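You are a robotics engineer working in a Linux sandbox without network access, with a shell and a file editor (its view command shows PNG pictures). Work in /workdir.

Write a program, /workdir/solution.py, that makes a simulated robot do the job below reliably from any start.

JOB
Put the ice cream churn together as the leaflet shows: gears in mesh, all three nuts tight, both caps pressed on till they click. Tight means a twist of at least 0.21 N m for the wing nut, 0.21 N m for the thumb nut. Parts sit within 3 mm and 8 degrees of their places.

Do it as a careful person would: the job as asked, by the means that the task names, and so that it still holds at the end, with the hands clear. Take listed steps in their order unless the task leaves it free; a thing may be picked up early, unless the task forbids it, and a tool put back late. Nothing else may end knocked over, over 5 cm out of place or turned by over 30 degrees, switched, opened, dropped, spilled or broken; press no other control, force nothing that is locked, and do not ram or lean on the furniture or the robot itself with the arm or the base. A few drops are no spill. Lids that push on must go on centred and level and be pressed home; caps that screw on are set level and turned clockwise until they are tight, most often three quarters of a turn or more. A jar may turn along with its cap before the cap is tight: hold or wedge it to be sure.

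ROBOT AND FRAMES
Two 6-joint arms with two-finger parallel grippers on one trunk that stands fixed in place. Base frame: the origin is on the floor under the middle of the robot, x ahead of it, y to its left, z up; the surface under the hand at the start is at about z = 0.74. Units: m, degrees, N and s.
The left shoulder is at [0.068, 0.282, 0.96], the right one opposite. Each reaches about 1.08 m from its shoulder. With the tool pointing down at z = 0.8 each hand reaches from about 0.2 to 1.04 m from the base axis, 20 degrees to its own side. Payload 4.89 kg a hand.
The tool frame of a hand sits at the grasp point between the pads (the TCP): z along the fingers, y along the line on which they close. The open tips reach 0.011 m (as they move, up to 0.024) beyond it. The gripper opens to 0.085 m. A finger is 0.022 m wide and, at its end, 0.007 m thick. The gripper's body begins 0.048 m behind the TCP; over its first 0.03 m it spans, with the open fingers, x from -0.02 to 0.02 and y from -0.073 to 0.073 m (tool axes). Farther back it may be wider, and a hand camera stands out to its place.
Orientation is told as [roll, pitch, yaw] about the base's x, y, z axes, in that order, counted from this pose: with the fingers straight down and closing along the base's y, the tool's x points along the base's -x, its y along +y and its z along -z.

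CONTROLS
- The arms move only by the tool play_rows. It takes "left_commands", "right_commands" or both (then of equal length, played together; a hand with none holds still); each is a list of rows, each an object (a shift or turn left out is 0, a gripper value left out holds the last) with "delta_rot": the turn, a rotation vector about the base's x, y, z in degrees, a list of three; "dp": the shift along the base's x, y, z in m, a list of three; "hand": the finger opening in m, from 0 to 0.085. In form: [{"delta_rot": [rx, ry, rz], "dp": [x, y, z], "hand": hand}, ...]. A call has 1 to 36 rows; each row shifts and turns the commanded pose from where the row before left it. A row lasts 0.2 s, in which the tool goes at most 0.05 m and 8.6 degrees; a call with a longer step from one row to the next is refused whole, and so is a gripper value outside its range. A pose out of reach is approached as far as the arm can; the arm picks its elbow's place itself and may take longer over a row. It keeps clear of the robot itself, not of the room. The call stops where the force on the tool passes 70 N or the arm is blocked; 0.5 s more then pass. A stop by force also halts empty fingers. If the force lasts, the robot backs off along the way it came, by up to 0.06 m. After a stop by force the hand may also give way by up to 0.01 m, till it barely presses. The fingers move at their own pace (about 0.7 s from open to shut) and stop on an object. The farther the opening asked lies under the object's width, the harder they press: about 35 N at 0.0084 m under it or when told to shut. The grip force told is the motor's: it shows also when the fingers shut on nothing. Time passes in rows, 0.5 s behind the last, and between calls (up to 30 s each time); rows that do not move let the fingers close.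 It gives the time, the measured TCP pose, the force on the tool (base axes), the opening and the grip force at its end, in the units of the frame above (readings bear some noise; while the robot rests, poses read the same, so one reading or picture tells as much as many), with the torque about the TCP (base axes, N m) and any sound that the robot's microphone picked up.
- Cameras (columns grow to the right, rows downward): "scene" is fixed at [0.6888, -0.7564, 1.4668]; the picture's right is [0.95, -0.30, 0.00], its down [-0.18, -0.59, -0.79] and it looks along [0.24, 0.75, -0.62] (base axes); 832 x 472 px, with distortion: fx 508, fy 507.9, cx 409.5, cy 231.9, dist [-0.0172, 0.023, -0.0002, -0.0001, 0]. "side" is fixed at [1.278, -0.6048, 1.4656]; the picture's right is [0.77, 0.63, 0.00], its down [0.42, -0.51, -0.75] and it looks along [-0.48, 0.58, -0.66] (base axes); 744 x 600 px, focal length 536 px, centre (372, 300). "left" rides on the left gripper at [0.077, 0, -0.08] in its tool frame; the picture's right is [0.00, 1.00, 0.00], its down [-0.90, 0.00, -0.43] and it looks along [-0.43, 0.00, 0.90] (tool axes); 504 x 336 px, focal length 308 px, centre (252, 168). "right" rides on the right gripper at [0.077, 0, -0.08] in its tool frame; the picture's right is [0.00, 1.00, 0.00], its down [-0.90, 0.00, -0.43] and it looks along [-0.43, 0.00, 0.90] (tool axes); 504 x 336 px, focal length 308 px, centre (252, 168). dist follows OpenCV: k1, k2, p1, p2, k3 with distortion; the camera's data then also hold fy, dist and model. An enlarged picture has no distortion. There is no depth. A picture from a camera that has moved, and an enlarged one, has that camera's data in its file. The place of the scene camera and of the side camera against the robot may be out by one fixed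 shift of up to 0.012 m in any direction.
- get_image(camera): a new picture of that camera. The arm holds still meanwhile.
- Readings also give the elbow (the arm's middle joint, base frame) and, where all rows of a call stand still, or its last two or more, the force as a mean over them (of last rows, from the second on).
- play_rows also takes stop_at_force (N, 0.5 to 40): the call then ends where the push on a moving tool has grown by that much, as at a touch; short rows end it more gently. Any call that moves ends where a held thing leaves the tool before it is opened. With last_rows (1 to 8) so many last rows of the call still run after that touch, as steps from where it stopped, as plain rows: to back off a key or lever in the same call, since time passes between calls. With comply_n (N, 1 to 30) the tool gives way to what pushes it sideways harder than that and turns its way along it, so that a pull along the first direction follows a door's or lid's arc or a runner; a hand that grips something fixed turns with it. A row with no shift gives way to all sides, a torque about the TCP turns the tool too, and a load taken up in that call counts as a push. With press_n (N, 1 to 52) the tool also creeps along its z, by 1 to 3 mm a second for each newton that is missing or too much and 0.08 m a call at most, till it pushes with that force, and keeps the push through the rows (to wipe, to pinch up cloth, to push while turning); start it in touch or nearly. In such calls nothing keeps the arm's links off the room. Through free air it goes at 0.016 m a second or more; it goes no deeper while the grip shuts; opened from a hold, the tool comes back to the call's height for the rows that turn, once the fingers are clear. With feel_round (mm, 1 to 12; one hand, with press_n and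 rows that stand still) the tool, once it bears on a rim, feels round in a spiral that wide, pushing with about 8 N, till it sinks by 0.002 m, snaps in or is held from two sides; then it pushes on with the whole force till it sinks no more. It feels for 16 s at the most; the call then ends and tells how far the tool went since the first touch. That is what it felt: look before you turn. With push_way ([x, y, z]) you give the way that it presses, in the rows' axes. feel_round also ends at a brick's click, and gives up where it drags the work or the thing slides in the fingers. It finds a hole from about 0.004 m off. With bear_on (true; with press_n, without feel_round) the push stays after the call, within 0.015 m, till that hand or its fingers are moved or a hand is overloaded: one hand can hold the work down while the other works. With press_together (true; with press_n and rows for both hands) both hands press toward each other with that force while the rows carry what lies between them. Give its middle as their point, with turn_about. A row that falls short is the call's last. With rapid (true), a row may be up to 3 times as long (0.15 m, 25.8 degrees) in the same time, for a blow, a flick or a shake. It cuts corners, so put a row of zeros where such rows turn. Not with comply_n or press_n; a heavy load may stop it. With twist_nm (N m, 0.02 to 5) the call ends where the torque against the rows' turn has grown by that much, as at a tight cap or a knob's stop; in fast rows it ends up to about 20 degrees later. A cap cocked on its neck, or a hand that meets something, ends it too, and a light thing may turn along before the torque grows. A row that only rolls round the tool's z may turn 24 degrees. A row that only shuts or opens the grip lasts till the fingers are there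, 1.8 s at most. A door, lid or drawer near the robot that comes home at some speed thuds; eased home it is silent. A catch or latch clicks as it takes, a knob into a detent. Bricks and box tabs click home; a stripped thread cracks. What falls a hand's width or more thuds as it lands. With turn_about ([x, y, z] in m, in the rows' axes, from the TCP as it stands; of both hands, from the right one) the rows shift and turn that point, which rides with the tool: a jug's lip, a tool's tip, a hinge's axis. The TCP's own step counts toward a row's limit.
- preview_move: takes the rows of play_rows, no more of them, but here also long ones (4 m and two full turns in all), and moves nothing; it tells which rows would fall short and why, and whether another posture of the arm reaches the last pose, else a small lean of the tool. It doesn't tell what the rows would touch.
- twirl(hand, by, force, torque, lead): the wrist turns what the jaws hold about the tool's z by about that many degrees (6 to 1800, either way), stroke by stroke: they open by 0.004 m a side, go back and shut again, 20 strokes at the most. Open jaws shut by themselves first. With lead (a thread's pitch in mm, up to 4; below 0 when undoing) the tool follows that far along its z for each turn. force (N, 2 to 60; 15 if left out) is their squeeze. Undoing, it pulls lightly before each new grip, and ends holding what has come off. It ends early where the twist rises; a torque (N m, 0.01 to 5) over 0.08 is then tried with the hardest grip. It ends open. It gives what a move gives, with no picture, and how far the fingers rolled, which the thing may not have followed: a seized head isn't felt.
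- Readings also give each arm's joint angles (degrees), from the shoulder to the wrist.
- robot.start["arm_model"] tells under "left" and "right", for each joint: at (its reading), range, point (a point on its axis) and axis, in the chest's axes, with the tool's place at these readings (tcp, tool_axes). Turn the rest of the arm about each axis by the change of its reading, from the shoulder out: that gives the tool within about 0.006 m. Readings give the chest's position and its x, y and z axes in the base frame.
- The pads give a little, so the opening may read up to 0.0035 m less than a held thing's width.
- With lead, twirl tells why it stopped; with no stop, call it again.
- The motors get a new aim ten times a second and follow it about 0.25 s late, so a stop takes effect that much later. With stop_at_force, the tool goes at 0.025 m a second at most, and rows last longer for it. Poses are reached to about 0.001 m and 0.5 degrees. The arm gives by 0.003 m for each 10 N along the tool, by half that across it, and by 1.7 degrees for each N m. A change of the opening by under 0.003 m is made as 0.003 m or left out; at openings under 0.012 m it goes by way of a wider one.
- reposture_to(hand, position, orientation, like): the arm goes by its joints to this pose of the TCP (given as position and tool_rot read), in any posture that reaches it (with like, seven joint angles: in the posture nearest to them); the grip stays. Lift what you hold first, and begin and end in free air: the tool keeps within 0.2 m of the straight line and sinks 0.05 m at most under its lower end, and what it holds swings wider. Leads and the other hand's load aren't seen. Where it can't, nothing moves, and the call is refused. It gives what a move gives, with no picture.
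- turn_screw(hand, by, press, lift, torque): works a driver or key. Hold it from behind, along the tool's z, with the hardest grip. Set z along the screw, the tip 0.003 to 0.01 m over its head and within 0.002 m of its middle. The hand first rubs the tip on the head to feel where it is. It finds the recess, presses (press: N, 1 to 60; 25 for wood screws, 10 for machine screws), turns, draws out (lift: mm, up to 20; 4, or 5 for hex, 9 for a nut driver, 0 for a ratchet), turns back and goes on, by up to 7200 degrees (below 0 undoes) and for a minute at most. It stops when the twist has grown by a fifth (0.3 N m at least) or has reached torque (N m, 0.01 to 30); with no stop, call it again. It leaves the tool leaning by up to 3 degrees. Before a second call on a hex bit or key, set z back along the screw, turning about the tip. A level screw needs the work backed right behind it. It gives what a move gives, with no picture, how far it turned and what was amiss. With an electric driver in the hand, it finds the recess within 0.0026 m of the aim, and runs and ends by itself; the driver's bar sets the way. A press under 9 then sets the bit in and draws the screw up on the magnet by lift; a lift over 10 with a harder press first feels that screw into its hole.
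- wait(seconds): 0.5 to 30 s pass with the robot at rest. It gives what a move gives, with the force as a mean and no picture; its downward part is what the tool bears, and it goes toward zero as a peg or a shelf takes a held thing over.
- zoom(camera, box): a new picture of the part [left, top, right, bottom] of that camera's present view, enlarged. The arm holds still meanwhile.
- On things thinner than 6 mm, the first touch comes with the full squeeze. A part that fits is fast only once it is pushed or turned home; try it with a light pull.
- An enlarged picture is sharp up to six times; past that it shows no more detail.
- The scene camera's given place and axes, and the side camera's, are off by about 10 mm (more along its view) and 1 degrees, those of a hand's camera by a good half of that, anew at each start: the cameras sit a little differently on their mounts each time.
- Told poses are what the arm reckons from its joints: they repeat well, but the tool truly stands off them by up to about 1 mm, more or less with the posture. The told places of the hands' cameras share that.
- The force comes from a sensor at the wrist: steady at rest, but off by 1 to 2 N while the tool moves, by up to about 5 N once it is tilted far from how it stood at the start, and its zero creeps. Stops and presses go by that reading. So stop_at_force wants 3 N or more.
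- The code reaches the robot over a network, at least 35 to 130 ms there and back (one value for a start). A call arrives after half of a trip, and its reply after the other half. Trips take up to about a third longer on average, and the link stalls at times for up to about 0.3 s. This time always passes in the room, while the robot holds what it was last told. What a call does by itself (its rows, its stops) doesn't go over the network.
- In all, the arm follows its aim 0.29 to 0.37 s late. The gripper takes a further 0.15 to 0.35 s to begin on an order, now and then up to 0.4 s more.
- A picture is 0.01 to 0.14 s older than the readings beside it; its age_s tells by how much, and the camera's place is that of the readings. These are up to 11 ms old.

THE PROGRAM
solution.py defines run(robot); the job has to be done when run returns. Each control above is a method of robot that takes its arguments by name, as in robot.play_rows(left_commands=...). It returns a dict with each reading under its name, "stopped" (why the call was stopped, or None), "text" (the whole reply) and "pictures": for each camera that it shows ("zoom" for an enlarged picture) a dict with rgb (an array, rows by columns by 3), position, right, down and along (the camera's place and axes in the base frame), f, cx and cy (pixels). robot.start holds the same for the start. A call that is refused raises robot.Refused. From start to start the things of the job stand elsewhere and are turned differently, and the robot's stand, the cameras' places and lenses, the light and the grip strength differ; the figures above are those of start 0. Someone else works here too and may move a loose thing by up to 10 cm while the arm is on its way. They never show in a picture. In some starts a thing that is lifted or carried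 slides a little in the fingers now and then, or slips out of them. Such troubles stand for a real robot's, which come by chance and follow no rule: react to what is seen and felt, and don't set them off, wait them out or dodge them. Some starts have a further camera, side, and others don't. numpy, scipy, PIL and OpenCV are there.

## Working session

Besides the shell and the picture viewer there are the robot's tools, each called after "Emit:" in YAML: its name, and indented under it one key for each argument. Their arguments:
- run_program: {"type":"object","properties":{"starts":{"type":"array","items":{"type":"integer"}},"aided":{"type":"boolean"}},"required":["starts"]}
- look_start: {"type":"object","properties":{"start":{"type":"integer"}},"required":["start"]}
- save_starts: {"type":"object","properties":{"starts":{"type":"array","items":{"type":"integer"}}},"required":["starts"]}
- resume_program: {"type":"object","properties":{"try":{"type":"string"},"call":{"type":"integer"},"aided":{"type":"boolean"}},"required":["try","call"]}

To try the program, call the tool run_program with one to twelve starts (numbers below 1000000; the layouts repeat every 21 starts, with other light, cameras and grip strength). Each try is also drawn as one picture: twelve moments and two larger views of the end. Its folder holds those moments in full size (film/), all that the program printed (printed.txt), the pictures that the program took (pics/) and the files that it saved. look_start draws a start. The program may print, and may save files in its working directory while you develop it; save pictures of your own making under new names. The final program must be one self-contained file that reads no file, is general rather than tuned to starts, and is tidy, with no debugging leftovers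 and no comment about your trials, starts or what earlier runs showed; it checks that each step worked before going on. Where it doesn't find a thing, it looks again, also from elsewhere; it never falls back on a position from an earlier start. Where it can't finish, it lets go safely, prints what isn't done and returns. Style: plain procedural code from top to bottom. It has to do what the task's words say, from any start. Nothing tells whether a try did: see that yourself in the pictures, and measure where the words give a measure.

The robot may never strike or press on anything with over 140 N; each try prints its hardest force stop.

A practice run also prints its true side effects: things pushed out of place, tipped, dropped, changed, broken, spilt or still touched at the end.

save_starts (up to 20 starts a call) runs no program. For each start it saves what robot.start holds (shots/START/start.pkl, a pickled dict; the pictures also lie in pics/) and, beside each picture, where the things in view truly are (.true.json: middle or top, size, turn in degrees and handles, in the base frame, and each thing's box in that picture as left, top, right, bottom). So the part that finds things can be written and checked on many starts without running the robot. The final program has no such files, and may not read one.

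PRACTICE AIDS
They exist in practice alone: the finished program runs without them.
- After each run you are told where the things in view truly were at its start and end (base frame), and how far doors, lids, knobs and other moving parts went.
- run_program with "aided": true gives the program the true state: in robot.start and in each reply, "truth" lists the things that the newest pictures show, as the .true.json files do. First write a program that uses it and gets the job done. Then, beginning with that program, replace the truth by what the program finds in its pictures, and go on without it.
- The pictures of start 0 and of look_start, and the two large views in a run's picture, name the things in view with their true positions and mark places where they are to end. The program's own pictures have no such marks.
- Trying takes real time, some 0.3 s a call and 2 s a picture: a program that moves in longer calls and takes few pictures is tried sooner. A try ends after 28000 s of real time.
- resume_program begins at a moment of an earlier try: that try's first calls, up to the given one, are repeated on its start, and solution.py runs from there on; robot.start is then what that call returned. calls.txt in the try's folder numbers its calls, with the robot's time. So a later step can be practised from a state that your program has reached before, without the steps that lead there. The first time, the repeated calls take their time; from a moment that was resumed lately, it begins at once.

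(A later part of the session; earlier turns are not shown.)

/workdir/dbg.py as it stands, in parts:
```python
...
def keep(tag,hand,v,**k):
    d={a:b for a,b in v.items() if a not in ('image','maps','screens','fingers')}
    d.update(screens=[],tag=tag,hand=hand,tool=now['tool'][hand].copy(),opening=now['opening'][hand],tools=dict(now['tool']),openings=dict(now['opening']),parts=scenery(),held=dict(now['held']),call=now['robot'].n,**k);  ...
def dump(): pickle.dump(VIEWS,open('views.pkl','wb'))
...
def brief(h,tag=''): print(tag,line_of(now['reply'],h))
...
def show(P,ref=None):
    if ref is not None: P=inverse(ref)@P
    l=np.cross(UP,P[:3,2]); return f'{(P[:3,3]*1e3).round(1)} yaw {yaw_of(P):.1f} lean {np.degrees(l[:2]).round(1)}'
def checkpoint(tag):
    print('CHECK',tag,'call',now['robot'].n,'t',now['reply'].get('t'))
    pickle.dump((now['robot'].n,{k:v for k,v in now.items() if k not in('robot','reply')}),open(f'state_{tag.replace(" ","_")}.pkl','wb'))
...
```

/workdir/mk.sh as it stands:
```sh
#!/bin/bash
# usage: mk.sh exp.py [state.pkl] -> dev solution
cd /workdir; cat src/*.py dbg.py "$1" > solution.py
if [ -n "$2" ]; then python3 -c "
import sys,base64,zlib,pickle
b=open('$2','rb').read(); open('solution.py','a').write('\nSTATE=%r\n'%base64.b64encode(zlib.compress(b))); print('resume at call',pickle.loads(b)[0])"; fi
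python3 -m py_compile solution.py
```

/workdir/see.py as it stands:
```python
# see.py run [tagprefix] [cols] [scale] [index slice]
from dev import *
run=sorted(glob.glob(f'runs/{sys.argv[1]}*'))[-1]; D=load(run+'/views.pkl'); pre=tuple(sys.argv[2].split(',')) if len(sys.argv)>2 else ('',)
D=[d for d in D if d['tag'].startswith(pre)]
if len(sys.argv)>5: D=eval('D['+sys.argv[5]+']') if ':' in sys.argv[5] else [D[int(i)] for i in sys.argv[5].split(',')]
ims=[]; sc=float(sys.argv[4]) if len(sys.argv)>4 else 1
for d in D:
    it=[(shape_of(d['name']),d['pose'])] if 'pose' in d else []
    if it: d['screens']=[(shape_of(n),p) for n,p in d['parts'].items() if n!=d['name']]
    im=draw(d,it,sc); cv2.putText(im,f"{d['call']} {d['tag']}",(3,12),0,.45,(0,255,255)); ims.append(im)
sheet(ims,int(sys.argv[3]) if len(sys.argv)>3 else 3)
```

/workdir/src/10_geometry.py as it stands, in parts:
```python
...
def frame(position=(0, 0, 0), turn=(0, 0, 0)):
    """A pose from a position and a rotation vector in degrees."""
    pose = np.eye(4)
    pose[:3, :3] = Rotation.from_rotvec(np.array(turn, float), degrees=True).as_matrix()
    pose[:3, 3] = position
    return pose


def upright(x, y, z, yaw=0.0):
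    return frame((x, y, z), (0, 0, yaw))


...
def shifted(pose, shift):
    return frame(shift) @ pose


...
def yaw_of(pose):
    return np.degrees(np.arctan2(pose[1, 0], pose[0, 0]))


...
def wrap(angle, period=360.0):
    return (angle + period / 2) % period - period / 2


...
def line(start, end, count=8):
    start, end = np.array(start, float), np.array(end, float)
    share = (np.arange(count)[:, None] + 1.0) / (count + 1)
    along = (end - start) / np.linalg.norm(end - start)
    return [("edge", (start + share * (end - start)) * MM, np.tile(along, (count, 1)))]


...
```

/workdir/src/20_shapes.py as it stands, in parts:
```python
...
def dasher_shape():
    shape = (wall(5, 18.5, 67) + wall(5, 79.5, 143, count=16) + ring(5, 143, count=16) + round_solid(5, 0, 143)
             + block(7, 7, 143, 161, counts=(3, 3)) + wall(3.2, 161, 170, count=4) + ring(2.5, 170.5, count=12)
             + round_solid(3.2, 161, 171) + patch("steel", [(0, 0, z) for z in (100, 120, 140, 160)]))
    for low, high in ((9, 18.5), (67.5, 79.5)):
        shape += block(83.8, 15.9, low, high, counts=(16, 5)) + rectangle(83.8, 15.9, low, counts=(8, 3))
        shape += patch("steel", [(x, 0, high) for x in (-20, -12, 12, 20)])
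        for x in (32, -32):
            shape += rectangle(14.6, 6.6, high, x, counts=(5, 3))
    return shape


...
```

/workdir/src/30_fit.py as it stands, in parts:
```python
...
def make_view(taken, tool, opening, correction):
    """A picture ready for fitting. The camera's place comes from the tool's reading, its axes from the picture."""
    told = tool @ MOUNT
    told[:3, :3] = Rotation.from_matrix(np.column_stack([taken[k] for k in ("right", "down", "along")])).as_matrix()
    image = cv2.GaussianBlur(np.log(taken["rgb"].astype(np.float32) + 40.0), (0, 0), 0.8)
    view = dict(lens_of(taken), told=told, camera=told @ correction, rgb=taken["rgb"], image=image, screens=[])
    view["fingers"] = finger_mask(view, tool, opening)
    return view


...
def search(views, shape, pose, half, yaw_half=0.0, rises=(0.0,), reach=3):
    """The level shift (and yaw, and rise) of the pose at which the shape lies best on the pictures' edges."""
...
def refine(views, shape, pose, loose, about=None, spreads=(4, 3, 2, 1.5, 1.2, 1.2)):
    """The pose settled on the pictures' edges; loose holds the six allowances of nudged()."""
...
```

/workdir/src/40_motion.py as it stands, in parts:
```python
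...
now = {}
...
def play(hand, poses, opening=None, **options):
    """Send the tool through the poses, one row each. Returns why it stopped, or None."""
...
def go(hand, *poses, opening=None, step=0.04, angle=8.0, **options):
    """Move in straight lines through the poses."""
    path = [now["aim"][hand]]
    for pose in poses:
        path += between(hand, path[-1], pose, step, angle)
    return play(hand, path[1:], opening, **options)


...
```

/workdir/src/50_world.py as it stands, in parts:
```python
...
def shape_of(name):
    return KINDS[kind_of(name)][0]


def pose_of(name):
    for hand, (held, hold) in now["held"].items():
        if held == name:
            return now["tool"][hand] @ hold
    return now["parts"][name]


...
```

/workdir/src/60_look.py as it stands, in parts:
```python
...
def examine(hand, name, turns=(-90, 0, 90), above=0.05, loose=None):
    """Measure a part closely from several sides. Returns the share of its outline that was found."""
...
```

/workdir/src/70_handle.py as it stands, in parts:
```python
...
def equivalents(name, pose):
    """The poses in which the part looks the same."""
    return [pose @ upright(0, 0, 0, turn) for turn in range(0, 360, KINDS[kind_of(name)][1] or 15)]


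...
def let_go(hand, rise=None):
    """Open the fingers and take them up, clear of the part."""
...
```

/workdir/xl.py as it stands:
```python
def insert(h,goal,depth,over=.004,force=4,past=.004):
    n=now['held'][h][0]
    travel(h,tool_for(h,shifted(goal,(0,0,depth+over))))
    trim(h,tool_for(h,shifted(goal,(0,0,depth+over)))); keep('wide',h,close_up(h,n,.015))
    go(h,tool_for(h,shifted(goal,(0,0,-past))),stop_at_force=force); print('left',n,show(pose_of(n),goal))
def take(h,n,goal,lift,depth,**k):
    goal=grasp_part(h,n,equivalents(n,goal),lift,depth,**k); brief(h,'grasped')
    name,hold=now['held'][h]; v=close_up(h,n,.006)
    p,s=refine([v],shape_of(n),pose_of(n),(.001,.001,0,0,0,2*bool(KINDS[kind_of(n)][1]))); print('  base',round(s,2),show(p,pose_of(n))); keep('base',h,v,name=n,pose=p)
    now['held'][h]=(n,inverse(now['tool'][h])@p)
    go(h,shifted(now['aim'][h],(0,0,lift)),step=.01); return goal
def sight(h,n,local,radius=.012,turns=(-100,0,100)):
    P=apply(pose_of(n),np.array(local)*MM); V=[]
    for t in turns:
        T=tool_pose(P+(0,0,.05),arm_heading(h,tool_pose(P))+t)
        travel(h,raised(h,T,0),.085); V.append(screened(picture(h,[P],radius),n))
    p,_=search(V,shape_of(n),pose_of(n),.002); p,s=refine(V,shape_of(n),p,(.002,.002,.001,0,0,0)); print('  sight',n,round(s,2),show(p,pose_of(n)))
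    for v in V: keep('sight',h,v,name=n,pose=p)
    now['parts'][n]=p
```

Emit:
resume_program:
  try: "017_start0"
  call: 355

```text
start 0: the program ran to its end; ended at 706 s after 26 calls; force stops 0; side effects: churn frame is still touched; picture: runs/018_start0/film.png
truly, at the start (base frame, m): churn tub middle [0.899, 0.031, 0.826], turned -92.0 degrees; cream can middle [0.916, 0.267, 0.799], turned -94.0 degrees; dasher middle [0.944, 0.412, 0.84], turned -102.0 degrees; scraper slat middle [0.891, 0.449, 0.793], turned -102.0 degrees; scraper slat middle [0.881, 0.4, 0.793], turned -102.0 degrees; can lid middle [0.751, 0.243, 0.752], turned -78.0 degrees; gear frame middle [0.72, 0.021, 0.761], turned -92.0 degrees; large gear middle [0.938, -0.15, 0.749], turned -91.0 degrees; small gear middle [0.973, -0.256, 0.768], turned -89.0 degrees; crank arm middle [0.857, -0.249, 0.768], turned -84.0 degrees; crank grip middle [0.92, -0.323, 0.758], turned -104.0 degrees; wing nut middle [0.781, 0.344, 0.75], turned -104.0 degrees; wing nut middle [0.791, 0.452, 0.75], turned -74.0 degrees; shaft cap middle [0.909, -0.272, 0.747], turned -94.0 degrees; thumb nut middle [0.726, -0.157, 0.748], turned -100.0 degrees; grip cap middle [0.799, -0.312, 0.747], turned -125.0 degrees
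truly, at the end (base frame, m): churn tub middle [0.705, 0.013, 0.826], turned -96.0 degrees; cream can middle [0.705, 0.012, 0.811], turned -129.0 degrees; dasher middle [0.704, 0.012, 0.842], turned -98.0 degrees; can lid middle [0.705, 0.012, 0.877], turned -160.0 degrees; gear frame middle [0.705, 0.013, 0.911], turned -96.0 degrees; large gear middle [0.938, -0.15, 0.749], turned -91.0 degrees; small gear middle [0.973, -0.256, 0.768], turned -89.0 degrees; crank arm middle [0.857, -0.249, 0.768], turned -84.0 degrees; crank grip middle [0.92, -0.323, 0.758], turned -104.0 degrees; wing nut middle [0.717, 0.122, 0.909], turned 43.0 degrees; wing nut middle [0.791, 0.452, 0.75], turned -74.0 degrees; shaft cap middle [0.909, -0.272, 0.747], turned -94.0 degrees; thumb nut middle [0.726, -0.157, 0.748], turned -100.0 degrees; grip cap middle [0.799, -0.312, 0.747], turned -125.0 degrees; drying block middle [0.915, 0.418, 0.752], turned -102.0 degrees
.8 
step l 682.8 [0.7171, 0.1237, 0.9244] [-0.3, -0.1, 22.0] F [4.8, -2.2, 0.1] T [0.21, 0.01, 0.45] op 0.0164 34.5 
step l 684.3 [0.717, 0.1231, 0.9244] [-0.1, 0.0, 19.6] F [5.3, -0.9, -1.9] T [0.13, -0.1, 0.64] op 0.0164 35.0 
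step l 685.8 [0.7172, 0.123, 0.9245] [-0.2, -0.1, 16.9] F [4.3, -1.7, 0.3] T [-0.17, 0.21, 0.53] op 0.0164 34.7 
step l 687.3 [0.7172, 0.1229, 0.9245] [-0.2, -0.2, 14.5] F [5.2, -1.2, -0.1] T [-0.22, 0.23, 0.59] op 0.0164 35.5 
  #370 wait {'seconds': 0.5} l 690.0 [0.7164, 0.1229, 0.9245] [0.1, 0.2, 13.4] F [-0.3, -0.3, -0.2] T [0.07, -0.05, -0.03] op 0.0421 0.1 
open l 690.0 [0.7164, 0.1229, 0.9245] [0.1, 0.2, 13.4] F [-0.3, -0.3, -0.2] T [0.07, -0.05, -0.03] op 0.0421 0.1 
  #372 wait {'seconds': 0.5} l 692.2 [0.7159, 0.1233, 0.9643] [0.0, 0.1, 13.4] F [-0.1, -0.7, -0.3] T [0.13, 0.0, -0.01] op 0.0421 0.0 
up l 692.2 [0.7159, 0.1233, 0.9643] [0.0, 0.1, 13.4] F [-0.1, -0.7, -0.3] T [0.13, 0.0, -0.01] op 0.0421 0.0 
aim [716.  123.3 963.1] yaw -166.6 lean [0.1 0. ]
  #374 wait {'seconds': 0.5} l 695.0 [0.716, 0.089, 0.9403] [0.1, 0.1, 0.0] F [-0.2, -0.2, 0.0] T [0.03, -0.03, -0.02] op 0.0 26.8 
up l 695.0 [0.716, 0.089, 0.9403] [0.1, 0.1, 0.0] F [-0.2, -0.2, 0.0] T [0.03, -0.03, -0.02] op 0.0 26.8 
aim [716.3  88.8 938.9] yaw -180.0 lean [-0.  0.]
  #375 play_rows {'stop_at_force': 3} l 696.7 [0.7158, 0.0888, 0.924] [0.1, 0.1, 0.0] F [-0.4, -0.3, 1.1] T [0.05, -0.01, -0.01] op 0.0 24.6 stopped in row 1 (left hand): the force on the tool changed by as much as w
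aim [716.3  88.8 923.9] yaw -180.0 lean [-0.  0.]
push l 698.2 [0.7159, 0.0887, 0.924] [0.1, 0.1, 0.0] F [-0.4, -0.1, -0.2] T [0.03, -0.05, 0.0] op 0.0 26.9 
aim [716.3  88.8 923.4] yaw -180.0 lean [-0.  0.]
push l 699.8 [0.7159, 0.0887, 0.924] [0.1, 0.1, 0.0] F [-0.2, -0.3, 2.4] T [0.09, -0.05, -0.01] op 0.0 24.7 
aim [716.3  88.8 922.9] yaw -180.0 lean [-0.  0.]
push l 701.3 [0.7159, 0.0887, 0.924] [0.0, 0.0, 0.0] F [-0.4, 0.1, 4.6] T [0.04, 0.0, -0.01] op 0.0 24.9 
aim [716.3  88.8 922.4] yaw -180.0 lean [-0.  0.]
push l 702.8 [0.7159, 0.0887, 0.924] [0.0, 0.0, 0.0] F [-0.7, 0.3, 4.6] T [0.03, -0.04, 0.0] op 0.0 25.5 
aim [716.3  88.8 921.9] yaw -180.0 lean [-0.  0.]
push l 704.3 [0.7159, 0.0887, 0.924] [0.0, 0.0, 0.0] F [-0.3, 0.0, 4.6] T [0.06, 0.0, 0.02] op 0.0 24.9 
aim [716.3  88.8 921.4] yaw -180.0 lean [-0.  0.]
push l 705.8 [0.7159, 0.0887, 0.924] [0.0, 0.0, 0.0] F [-0.8, 0.3, 6.6] T [0.06, 0.01, 0.01] op 0.0 24.9 
aim [716.3  88.8 920.9] yaw -180.0 lean [-0.  0.]
```

```bash
cd /workdir && python3 - <<'E'
p='/workdir/xl.py'; s=open(p).read()
s=s.replace("def sight(h,n,local,radius=.012,turns=(-100,0,100)):","def sight(h,n,local,radius=.012,turns=(-100,0,100),yaw=0):")
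s=s.replace("p,_=search(V,shape_of(n),pose_of(n),.002); p,s=refine(V,shape_of(n),p,(.002,.002,.001,0,0,0))","p,_=search(V,shape_of(n),pose_of(n),.002); p,s=refine(V,shape_of(n),p,(.002,.002,.001,0,0,yaw),P)")
open(p,'w').write(s)
p='/workdir/src/20_shapes.py'; s=open(p).read()
s=s.replace('''    for low, high in ((9, 18.5), (67.5, 79.5)):''','''    shape += [item for x in (3.5, -3.5) for y in (3.5, -3.5) for item in line((x, y, 143), (x, y, 161), 8)]
    for low, high in ((9, 18.5), (67.5, 79.5)):''')
open(p,'w').write(s)
E
cat > e.py <<'E'
def main():
    h='right'; tub=pose_of('tub'); now['parts']['frame']=tub@frame((0,0,.15))
    now['parts']['dasher']=upright(*tub[:2,3],tub[2,3]+.0175,yaw_of(pose_of('dasher')))
    sight(h,'dasher',(0,0,158),.02,yaw=4); D=pose_of('dasher')
    goal=take(h,'large gear',D@frame((0,0,.1425)),.02,.035); insert(h,goal,.029)
    let_go(h); examine(h,'large gear'); L=pose_of('large gear'); print(show(L,tub))
    checkpoint('large')
    sight(h,'frame',(50,0,30),.02); F=pose_of('frame')
    th=wrap(yaw_of(L)-yaw_of(F),15)
    goal=take(h,'small gear',F@upright(.05,0,.010,11.25-1.5*th),.02,.035); insert(h,goal,.032)
    let_go(h); examine(h,'small gear'); S=pose_of('small gear'); print(show(S,tub))
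    checkpoint('small')
    G=min(equivalents('small gear',S),key=lambda g:abs(wrap(yaw_of(g)-yaw_of(F)+78.75)))
    goal=take(h,'crank',G@frame((0,0,.0363)),.02,.03); insert(h,goal,.021)
    let_go(h); examine(h,'crank'); print(show(pose_of('crank'),tub))
    checkpoint('crank')
E
cat xl.py e.py > exp.py; ./mk.sh exp.py runs/014_start0/state_frame.pkl
```

```text
resume at call 256
```

Emit:
resume_program:
  try: "014_start0"
  call: 256

```text
start 0: the program ran to its end; ended at 595 s after 83 calls; force stops 0; side effects: none; picture: runs/019_start0/film.png
truly, at the start (base frame, m): churn tub middle [0.899, 0.031, 0.826], turned -92.0 degrees; cream can middle [0.916, 0.267, 0.799], turned -94.0 degrees; dasher middle [0.944, 0.412, 0.84], turned -102.0 degrees; scraper slat middle [0.891, 0.449, 0.793], turned -102.0 degrees; scraper slat middle [0.881, 0.4, 0.793], turned -102.0 degrees; can lid middle [0.751, 0.243, 0.752], turned -78.0 degrees; gear frame middle [0.72, 0.021, 0.761], turned -92.0 degrees; large gear middle [0.938, -0.15, 0.749], turned -91.0 degrees; small gear middle [0.973, -0.256, 0.768], turned -89.0 degrees; crank arm middle [0.857, -0.249, 0.768], turned -84.0 degrees; crank grip middle [0.92, -0.323, 0.758], turned -104.0 degrees; wing nut middle [0.781, 0.344, 0.75], turned -104.0 degrees; wing nut middle [0.791, 0.452, 0.75], turned -74.0 degrees; shaft cap middle [0.909, -0.272, 0.747], turned -94.0 degrees; thumb nut middle [0.726, -0.157, 0.748], turned -100.0 degrees; grip cap middle [0.799, -0.312, 0.747], turned -125.0 degrees
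truly, at the end (base frame, m): churn tub middle [0.716, 0.013, 0.826], turned -89.0 degrees; cream can middle [0.715, 0.013, 0.811], turned -123.0 degrees; dasher middle [0.715, 0.013, 0.842], turned -92.0 degrees; can lid middle [0.715, 0.013, 0.877], turned -154.0 degrees; gear frame middle [0.716, 0.013, 0.911], turned -89.0 degrees; large gear middle [0.715, 0.013, 0.909], turned -90.0 degrees; small gear middle [0.716, -0.038, 0.929], turned -77.0 degrees; crank arm middle [0.677, -0.047, 0.954], turned -167.0 degrees; crank grip middle [0.92, -0.323, 0.758], turned -104.0 degrees; wing nut middle [0.781, 0.344, 0.75], turned -104.0 degrees; wing nut middle [0.791, 0.452, 0.75], turned -74.0 degrees; shaft cap middle [0.909, -0.272, 0.747], turned -94.0 degrees; thumb nut middle [0.726, -0.157, 0.748], turned -100.0 degrees; grip cap middle [0.799, -0.312, 0.747], turned -125.0 degrees
  sight dasher 0.65 [ 0.4 -1.3 -0.8] yaw 1.1 lean [0. 0.]
  settle large gear 0.91 [ 937.7 -150.1  740.1] yaw -0.7 lean [0. 0.] moved [-0.5  0.4  0.8]
  settle large gear 0.93 [ 937.4 -150.1  739.2] yaw -0.7 lean [0. 0.] moved [-0.3 -0.  -0.9]
grasped r 478.7 [0.9347, -0.1502, 0.7747] [0.0, -8.3, -0.5] F [-0.6, -0.3, -0.3] T [0.06, -0.11, 0.04] op 0.0221 35.0 
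  base 0.83 [ 0.2 -0.1  0. ] yaw 0.1 lean [ 0. -0.]
  #277 play_rows {'stop_at_force': 4} r 487.6 [0.7116, 0.0127, 0.9347] [-0.1, -8.4, 0.0] F [-0.5, -0.3, 0.2] T [0.07, -0.13, 0.04] op 0.0221 34.9 stopped in row 1 (right hand): the force on the tool changed by as much as 
left large gear [-0.1 -0.1  1.1] yaw 0.1 lean [-0.1 -0.1]
  settle large gear 0.78 [715.   12.4 898.9] yaw -0.1 lean [-0.1 -0.1] moved [ 0.4 -0.3 -0.4]
[  0.7  -1.  160. ] yaw 89.3 lean [ 0.1 -0.1]
CHECK large call 285 t 500.2
  sight frame 0.58 [ 1.1 -0.1  0.5] yaw 0.0 lean [0. 0.]
  settle small gear 0.78 [ 972.5 -255.8  738.8] yaw 1.3 lean [0. 0.] moved [-1.4  0.1 -0.5]
  settle small gear 0.83 [ 972.9 -255.5  738.5] yaw 1.3 lean [0. 0.] moved [ 0.3  0.3 -0.2]
grasped r 529.5 [0.9712, -0.2562, 0.7821] [0.3, -8.0, 1.1] F [-0.5, 0.1, -1.0] T [0.01, -0.12, 0.02] op 0.0281 34.4 
  base 0.71 [ 0.6 -0.6  0. ] yaw 0.1 lean [0. 0.]
  #309 play_rows {'stop_at_force': 4} r 541.0 [0.7144, -0.0389, 0.9421] [0.4, -8.0, 12.4] F [-0.6, 0.6, -0.1] T [-0.06, -0.16, 0.03] op 0.0281 35.5 stopped in row 2 (right hand): the force on the tool changed by as much as 
left small gear [ 0.1 -0.4 -0.9] yaw -0.0 lean [ 0.1 -0. ]
  settle small gear 0.80 [716.  -38.2 899.2] yaw 12.8 lean [0.1 0. ] moved [-0.5  0.1  0.6]
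[ 51.4  -0.4 160.3] yaw 102.3 lean [-0.   0.1]
CHECK small call 317 t 555.3
  settle crank 0.86 [ 853.6 -218.9  739.6] yaw -83.6 lean [0. 0.] moved [-0.1  0.1  0.3]
  settle crank 0.88 [ 853.9 -219.1  739.9] yaw -83.7 lean [0. 0.] moved [ 0.3 -0.3  0.3]
grasped r 571.9 [0.8539, -0.219, 0.765] [0.0, 0.0, 96.4] F [-0.4, 1.0, -0.8] T [-0.12, -0.05, 0.01] op 0.0299 34.9 
  base 0.84 [0.3 0.2 0. ] yaw 0.1 lean [-0. -0.]
  #331 play_rows {'stop_at_force': 4} r 581.1 [0.7163, -0.0383, 0.9609] [0.0, 0.1, 12.6] F [-1.1, 0.3, 0.3] T [0.0, -0.2, 0.03] op 0.0299 34.9 stopped in row 1 (right hand): the force on the tool changed by as much as 
left crank [0.3 0.3 0.4] yaw -0.2 lean [ 0.1 -0.1]
  settle crank 0.32 [712.5 -38.8 935.9] yaw -165.7 lean [-0.   0.1] moved [-3.4 -0.2  0.1]
[ 52.  -4. 197.] yaw -76.2 lean [-0.1 -0. ]
CHECK crank call 339 t 594.8
```

```bash
cd /workdir && cut -c1-170 runs/019_start0/printed.txt | sed 's/play_rows.*} //' | head -12; python3 see.py 019 "sight,base,wide" 4 .9
```

```text
  sight dasher 0.65 [ 0.4 -1.3 -0.8] yaw 1.1 lean [0. 0.]
  settle large gear 0.91 [ 937.7 -150.1  740.1] yaw -0.7 lean [0. 0.] moved [-0.5  0.4  0.8]
  settle large gear 0.93 [ 937.4 -150.1  739.2] yaw -0.7 lean [0. 0.] moved [-0.3 -0.  -0.9]
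grasped r 478.7 [0.9347, -0.1502, 0.7747] [0.0, -8.3, -0.5] F [-0.6, -0.3, -0.3] T [0.06, -0.11, 0.04] op 0.0221 35.0 
  base 0.83 [ 0.2 -0.1  0. ] yaw 0.1 lean [ 0. -0.]
  #277 r 487.6 [0.7116, 0.0127, 0.9347] [-0.1, -8.4, 0.0] F [-0.5, -0.3, 0.2] T [0.07, -0.13, 0.04] op 0.0221 34.9 stopped in row 1 (right 
left large gear [-0.1 -0.1  1.1] yaw 0.1 lean [-0.1 -0.1]
  settle large gear 0.78 [715.   12.4 898.9] yaw -0.1 lean [-0.1 -0.1] moved [ 0.4 -0.3 -0.4]
[  0.7  -1.  160. ] yaw 89.3 lean [ 0.1 -0.1]
CHECK large call 285 t 500.2
  sight frame 0.58 [ 1.1 -0.1  0.5] yaw 0.0 lean [0. 0.]
  settle small gear 0.78 [ 972.5 -255.8  738.8] yaw 1.3 lean [0. 0.] moved [-1.4  0.1 -0.5]
```

View /workdir/v/a.png

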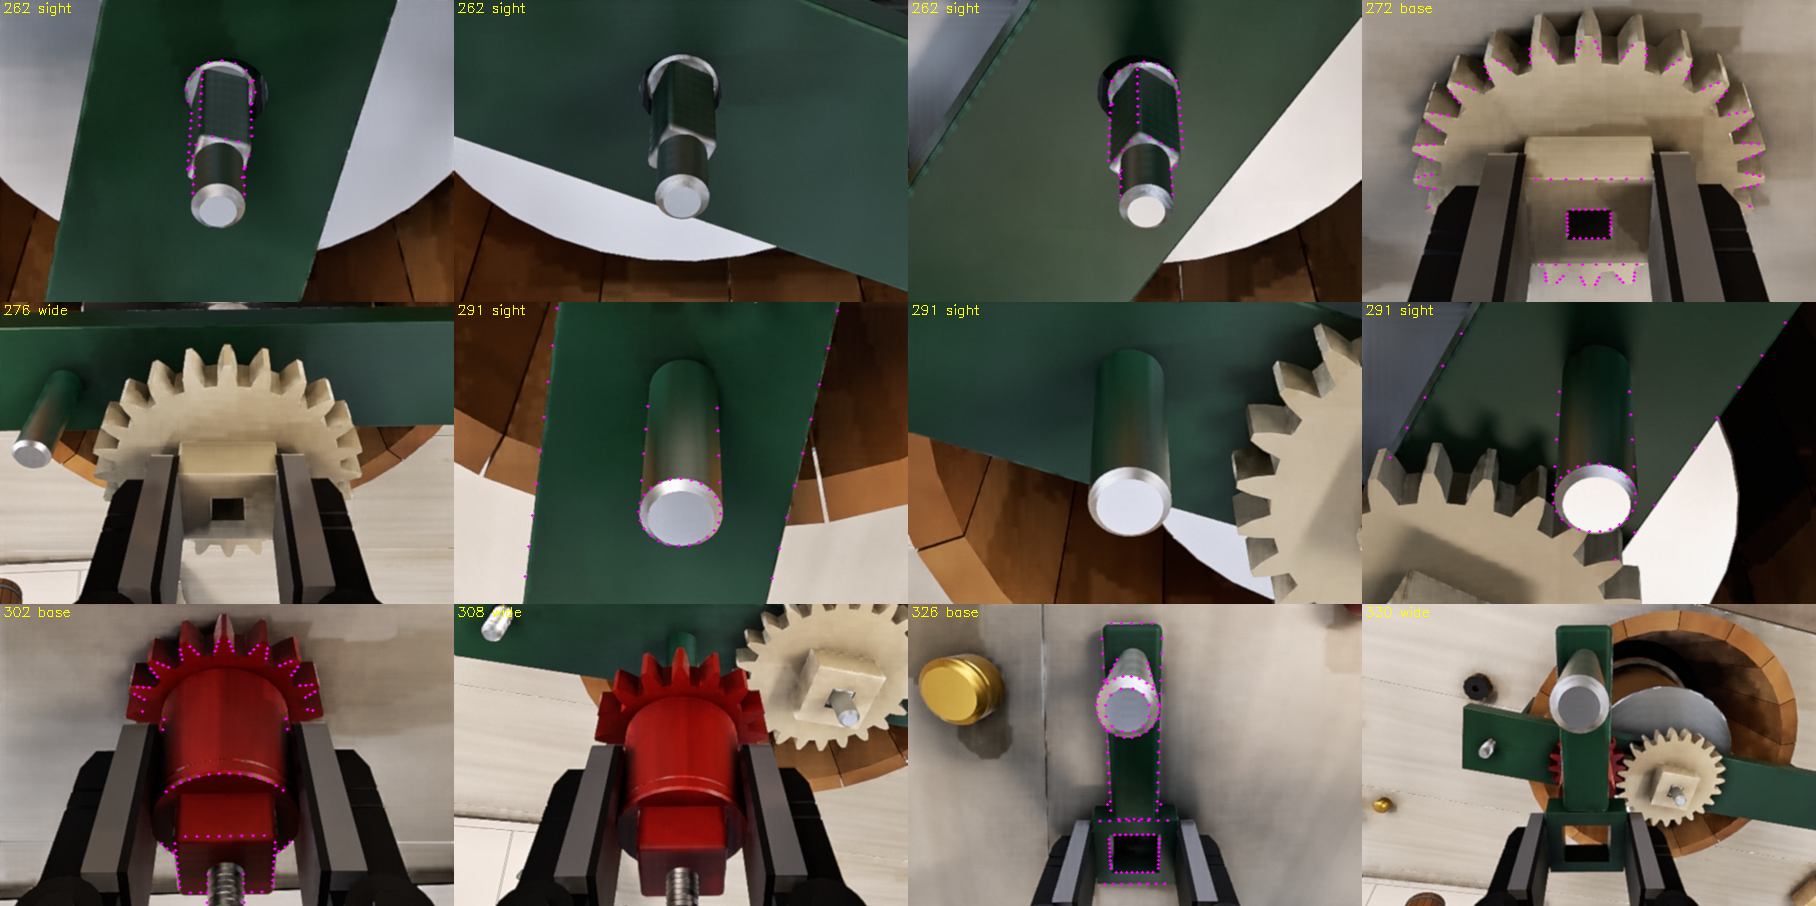

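```bash
cd /workdir && python3 - <<'E'
p='/workdir/src/30_fit.py'; s=open(p).read()
s=s.replace('image=image, screens=[])','image=image, screens=[], tool=tool, opening=opening)')
open(p,'w').write(s)
p='/workdir/dbg.py'; s=open(p).read()
s=s.replace("tool=now['tool'][hand].copy(),opening=now['opening'][hand],","")
open(p,'w').write(s)
E
cat > e.py <<'E'
def press(h,n,goal):
    for k in range(14):
        play(h,[shifted(now['aim'][h],(0,0,-.0015))]*3); brief(h,'push'); print('    ',show(pose_of(n),goal))
        if now['force'][h][2]>48: break
def main():
    h='right'; tub=pose_of('tub'); S=pose_of('small gear')
    G=min(equivalents('small gear',S),key=lambda g:abs(wrap(yaw_of(g)-yaw_of(tub)+78.75))); now['parts']['crank']=G@frame((0,0,.0363))
    sight(h,'dasher',(0,0,165),.015); D=pose_of('dasher')
    goal=take(h,'shaft cap',D@frame((0,0,.161)),.02,.02,tilts=(0,8,16)); insert(h,goal,.012)
    checkpoint('cap on')
    press(h,'shaft cap',goal)
    go(h,shifted(now['tool'][h],(0,0,0))); let_go(h); examine(h,'shaft cap',loose=(.001,.001,.004,0,0,0)); print(show(pose_of('shaft cap'),tub))
    checkpoint('cap')
    sight(h,'small gear',(0,0,52),.015); S=pose_of('small gear')
    goal=take(h,'thumb nut',S@frame((0,0,.0463)),.02,.02,tilts=(0,)); insert(h,goal,.012)
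    checkpoint('thumb on')
E
cat xl.py e.py > exp.py; ./mk.sh exp.py runs/019_start0/state_crank.pkl; python3 see.py 019 "settle crank" 3 1 '2:'
```

```text
resume at call 339
```

Emit:
resume_program:
  try: "019_start0"
  call: 339

```text
start 0: the program ran to its end; ended at 689 s after 55 calls; force stops 0; side effects: none; picture: runs/020_start0/film.png
truly, at the start (base frame, m): churn tub middle [0.899, 0.031, 0.826], turned -92.0 degrees; cream can middle [0.916, 0.267, 0.799], turned -94.0 degrees; dasher middle [0.944, 0.412, 0.84], turned -102.0 degrees; scraper slat middle [0.891, 0.449, 0.793], turned -102.0 degrees; scraper slat middle [0.881, 0.4, 0.793], turned -102.0 degrees; can lid middle [0.751, 0.243, 0.752], turned -78.0 degrees; gear frame middle [0.72, 0.021, 0.761], turned -92.0 degrees; large gear middle [0.938, -0.15, 0.749], turned -91.0 degrees; small gear middle [0.973, -0.256, 0.768], turned -89.0 degrees; crank arm middle [0.857, -0.249, 0.768], turned -84.0 degrees; crank grip middle [0.92, -0.323, 0.758], turned -104.0 degrees; wing nut middle [0.781, 0.344, 0.75], turned -104.0 degrees; wing nut middle [0.791, 0.452, 0.75], turned -74.0 degrees; shaft cap middle [0.909, -0.272, 0.747], turned -94.0 degrees; thumb nut middle [0.726, -0.157, 0.748], turned -100.0 degrees; grip cap middle [0.799, -0.312, 0.747], turned -125.0 degrees
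truly, at the end (base frame, m): churn tub middle [0.716, 0.013, 0.826], turned -89.0 degrees; cream can middle [0.716, 0.013, 0.811], turned -123.0 degrees; dasher middle [0.715, 0.013, 0.842], turned -91.0 degrees; can lid middle [0.715, 0.013, 0.877], turned -154.0 degrees; gear frame middle [0.716, 0.013, 0.911], turned -89.0 degrees; large gear middle [0.716, 0.013, 0.909], turned -90.0 degrees; small gear middle [0.716, -0.038, 0.929], turned -77.0 degrees; crank arm middle [0.677, -0.047, 0.954], turned -167.0 degrees; crank grip middle [0.92, -0.323, 0.758], turned -104.0 degrees; wing nut middle [0.781, 0.344, 0.75], turned -104.0 degrees; wing nut middle [0.791, 0.452, 0.75], turned -74.0 degrees; shaft cap middle [0.715, 0.013, 0.925], turned -108.0 degrees; thumb nut middle [0.726, -0.157, 0.748], turned -100.0 degrees; grip cap middle [0.799, -0.312, 0.747], turned -125.0 degrees; leaflet middle [1.145, -0.245, 0.873], turned -86.0 degrees
 -0.2 lean [-0.2 -0.1]
push r 639.7 [0.7147, 0.0127, 0.9468] [-0.4, -0.4, -0.5] F [-0.8, 0.5, 5.5] T [-0.09, -0.08, 0.04] op 0.0179 34.8 
     [-0.4 -0.1  3.6] yaw -0.2 lean [-0.2 -0.1]
push r 641.0 [0.7149, 0.0128, 0.9467] [-0.4, -0.4, -0.6] F [-1.1, 0.4, 7.0] T [-0.07, -0.11, 0.03] op 0.0179 34.5 
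     [-0.3  0.   3.5] yaw -0.3 lean [-0.2 -0.1]
push r 642.3 [0.7151, 0.013, 0.9467] [-0.4, -0.5, -0.5] F [-1.0, 0.2, 10.6] T [-0.07, -0.07, 0.04] op 0.0179 34.7 
     [-0.1  0.3  3.5] yaw -0.2 lean [-0.1 -0.2]
push r 643.6 [0.7154, 0.0134, 0.947] [-0.4, -0.5, -0.6] F [-1.7, 0.4, 12.9] T [-0.12, -0.12, 0.03] op 0.0179 35.4 
     [0.1 0.7 3.8] yaw -0.3 lean [-0.1 -0.2]
push r 644.9 [0.7148, 0.0129, 0.9467] [-0.3, -0.6, -0.5] F [-1.1, 0.7, 15.6] T [-0.1, -0.09, 0.04] op 0.0179 34.6 
     [-0.3  0.2  3.5] yaw -0.2 lean [-0.  -0.3]
push r 646.2 [0.7153, 0.0133, 0.9467] [-0.3, -0.7, -0.6] F [-1.7, 0.3, 17.9] T [-0.13, -0.12, 0.03] op 0.0179 34.7 
     [0.1 0.7 3.5] yaw -0.3 lean [ 0.  -0.4]
push r 647.6 [0.7151, 0.0133, 0.9458] [-0.3, -0.8, -0.6] F [-1.7, 0.2, 19.6] T [-0.07, -0.18, 0.03] op 0.0179 35.1 
     [-0.   0.6  2.6] yaw -0.3 lean [ 0.  -0.5]
push r 648.9 [0.7154, 0.0132, 0.9445] [-0.2, -0.8, -0.6] F [-1.3, 0.4, 19.3] T [-0.06, -0.12, 0.03] op 0.0179 34.7 
     [0.3 0.7 1.3] yaw -0.3 lean [ 0.1 -0.5]
push r 650.2 [0.7152, 0.013, 0.9427] [-0.2, -0.8, -0.6] F [-1.2, 0.5, 18.7] T [-0.06, -0.12, 0.02] op 0.0179 34.7 
     [ 0.1  0.4 -0.5] yaw -0.3 lean [ 0.1 -0.5]
push r 651.5 [0.7156, 0.0131, 0.9422] [-0.2, -0.9, -0.6] F [-1.0, 0.0, 20.8] T [-0.01, -0.09, 0.03] op 0.0179 34.9 
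     [ 0.5  0.6 -1. ] yaw -0.3 lean [ 0.2 -0.6]
push r 652.8 [0.7156, 0.0131, 0.9422] [-0.2, -0.9, -0.6] F [-1.2, -0.1, 22.4] T [-0.03, -0.1, 0.02] op 0.0179 34.8 
     [ 0.5  0.6 -1. ] yaw -0.3 lean [ 0.2 -0.6]
push r 654.1 [0.7153, 0.0131, 0.9414] [-0.2, -0.6, -0.5] F [-2.6, -0.7, 25.1] T [-0.04, 0.02, 0.02] op 0.0179 34.7 
     [ 0.1  0.5 -1.8] yaw -0.2 lean [ 0.1 -0.3]
push r 655.6 [0.7152, 0.0131, 0.9414] [-0.1, -0.7, -0.5] F [-1.6, 0.0, 26.4] T [-0.11, 0.07, 0.03] op 0.0179 34.3 
     [ 0.   0.6 -1.8] yaw -0.2 lean [ 0.2 -0.4]
  settle shaft cap 0.29 [714.4  14.2 914.9] yaw -15.4 lean [-0.  -0.4] moved [-0.1  1.1  0.2]
[ -1.1  -1.5 176. ] yaw 74.1 lean [ 0.4 -0. ]
CHECK cap call 386 t 669.8
  sight small gear 0.6 [0.2 0.2 0.4] yaw -0.0 lean [-0. -0.]
  settle thumb nut 0.54 [ 726.1 -157.4  739. ] yaw 0.0 lean [0. 0.] moved [-0.6 -0.7 -0.3]
TROUBLE the thumb nut is not where it was
```

```bash
cd /workdir && cut -c1-190 runs/020_start0/printed.txt | sed 's/play_rows.*} //' | head -30
```

```text
  sight dasher 0.57 [ 0.1 -0.2 -0. ] yaw 0.0 lean [0. 0.]
  settle shaft cap 0.87 [ 908.  -272.2  740.7] yaw 0.0 lean [0. 0.] moved [-1.7 -0.   1.4]
  settle shaft cap 0.78 [ 907.8 -272.3  740.9] yaw 0.0 lean [0. 0.] moved [-0.2 -0.   0.2]
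grasped r 626.3 [0.908, -0.2719, 0.7675] [-0.2, -0.3, 14.9] F [-0.7, 0.3, -0.2] T [-0.04, -0.15, 0.03] op 0.0179 34.8 
  base 0.7 [-0.6  0.2  0. ] yaw 0.0 lean [-0. -0.]
  #363 r 637.0 [0.7146, 0.0126, 0.9469] [-0.5, -0.3, -0.5] F [-0.7, 0.9, 0.8] T [-0.1, -0.08, 0.03] op 0.0179 35.0 stopped in row 1 (right hand): the force on 
left shaft cap [-0.5 -0.3  3.7] yaw -0.2 lean [-0.3 -0.1]
CHECK cap on call 363 t 637.0
push r 638.4 [0.7146, 0.0126, 0.9468] [-0.4, -0.3, -0.5] F [-0.9, 0.8, 3.5] T [-0.11, -0.1, 0.03] op 0.0179 34.6 
     [-0.6 -0.3  3.6] yaw -0.2 lean [-0.2 -0.1]
push r 639.7 [0.7147, 0.0127, 0.9468] [-0.4, -0.4, -0.5] F [-0.8, 0.5, 5.5] T [-0.09, -0.08, 0.04] op 0.0179 34.8 
     [-0.4 -0.1  3.6] yaw -0.2 lean [-0.2 -0.1]
push r 641.0 [0.7149, 0.0128, 0.9467] [-0.4, -0.4, -0.6] F [-1.1, 0.4, 7.0] T [-0.07, -0.11, 0.03] op 0.0179 34.5 
     [-0.3  0.   3.5] yaw -0.3 lean [-0.2 -0.1]
push r 642.3 [0.7151, 0.013, 0.9467] [-0.4, -0.5, -0.5] F [-1.0, 0.2, 10.6] T [-0.07, -0.07, 0.04] op 0.0179 34.7 
     [-0.1  0.3  3.5] yaw -0.2 lean [-0.1 -0.2]
push r 643.6 [0.7154, 0.0134, 0.947] [-0.4, -0.5, -0.6] F [-1.7, 0.4, 12.9] T [-0.12, -0.12, 0.03] op 0.0179 35.4 
     [0.1 0.7 3.8] yaw -0.3 lean [-0.1 -0.2]
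push r 644.9 [0.7148, 0.0129, 0.9467] [-0.3, -0.6, -0.5] F [-1.1, 0.7, 15.6] T [-0.1, -0.09, 0.04] op 0.0179 34.6 
     [-0.3  0.2  3.5] yaw -0.2 lean [-0.  -0.3]
push r 646.2 [0.7153, 0.0133, 0.9467] [-0.3, -0.7, -0.6] F [-1.7, 0.3, 17.9] T [-0.13, -0.12, 0.03] op 0.0179 34.7 
     [0.1 0.7 3.5] yaw -0.3 lean [ 0.  -0.4]
push r 647.6 [0.7151, 0.0133, 0.9458] [-0.3, -0.8, -0.6] F [-1.7, 0.2, 19.6] T [-0.07, -0.18, 0.03] op 0.0179 35.1 
     [-0.   0.6  2.6] yaw -0.3 lean [ 0.  -0.5]
push r 648.9 [0.7154, 0.0132, 0.9445] [-0.2, -0.8, -0.6] F [-1.3, 0.4, 19.3] T [-0.06, -0.12, 0.03] op 0.0179 34.7 
     [0.3 0.7 1.3] yaw -0.3 lean [ 0.1 -0.5]
push r 650.2 [0.7152, 0.013, 0.9427] [-0.2, -0.8, -0.6] F [-1.2, 0.5, 18.7] T [-0.06, -0.12, 0.02] op 0.0179 34.7 
     [ 0.1  0.4 -0.5] yaw -0.3 lean [ 0.1 -0.5]
push r 651.5 [0.7156, 0.0131, 0.9422] [-0.2, -0.9, -0.6] F [-1.0, 0.0, 20.8] T [-0.01, -0.09, 0.03] op 0.0179 34.9 
     [ 0.5  0.6 -1. ] yaw -0.3 lean [ 0.2 -0.6]
```

```bash
cd /workdir && ls && wc -l src/*.py *.py
```

```text
X0.pkl
XS.pkl
__pycache__
a.txt
cal0.py
cal1.py
col.py
dbg.py
dev.py
e.py
exp.py
geo0.pkl
geo1.pkl
meas1.py
meas2.py
mk.sh
mont.py
pics
runs
see.py
shots
solution.py
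src
start0
summ.py
summ2.py
summ3.py
t1.py
t2.py
t3.py
t4.py
t5.py
t6.py
v
xl.py
xlib.py
   225 src/10_geometry.py
   129 src/20_shapes.py
   194 src/30_fit.py
   103 src/35_detect.py
   172 src/40_motion.py
   102 src/50_world.py
   152 src/60_look.py
   130 src/70_handle.py
    40 cal0.py
    39 cal1.py
    11 col.py
    58 dbg.py
    63 dev.py
    16 e.py
    35 exp.py
    27 meas1.py
    33 meas2.py
    11 mont.py
    11 see.py
  1302 solution.py
    14 summ.py
    10 summ2.py
    26 summ3.py
     6 t1.py
    35 t2.py
    26 t3.py
    15 t4.py
    14 t5.py
    22 t6.py
    19 xl.py
    74 xlib.py
  3114 total
```

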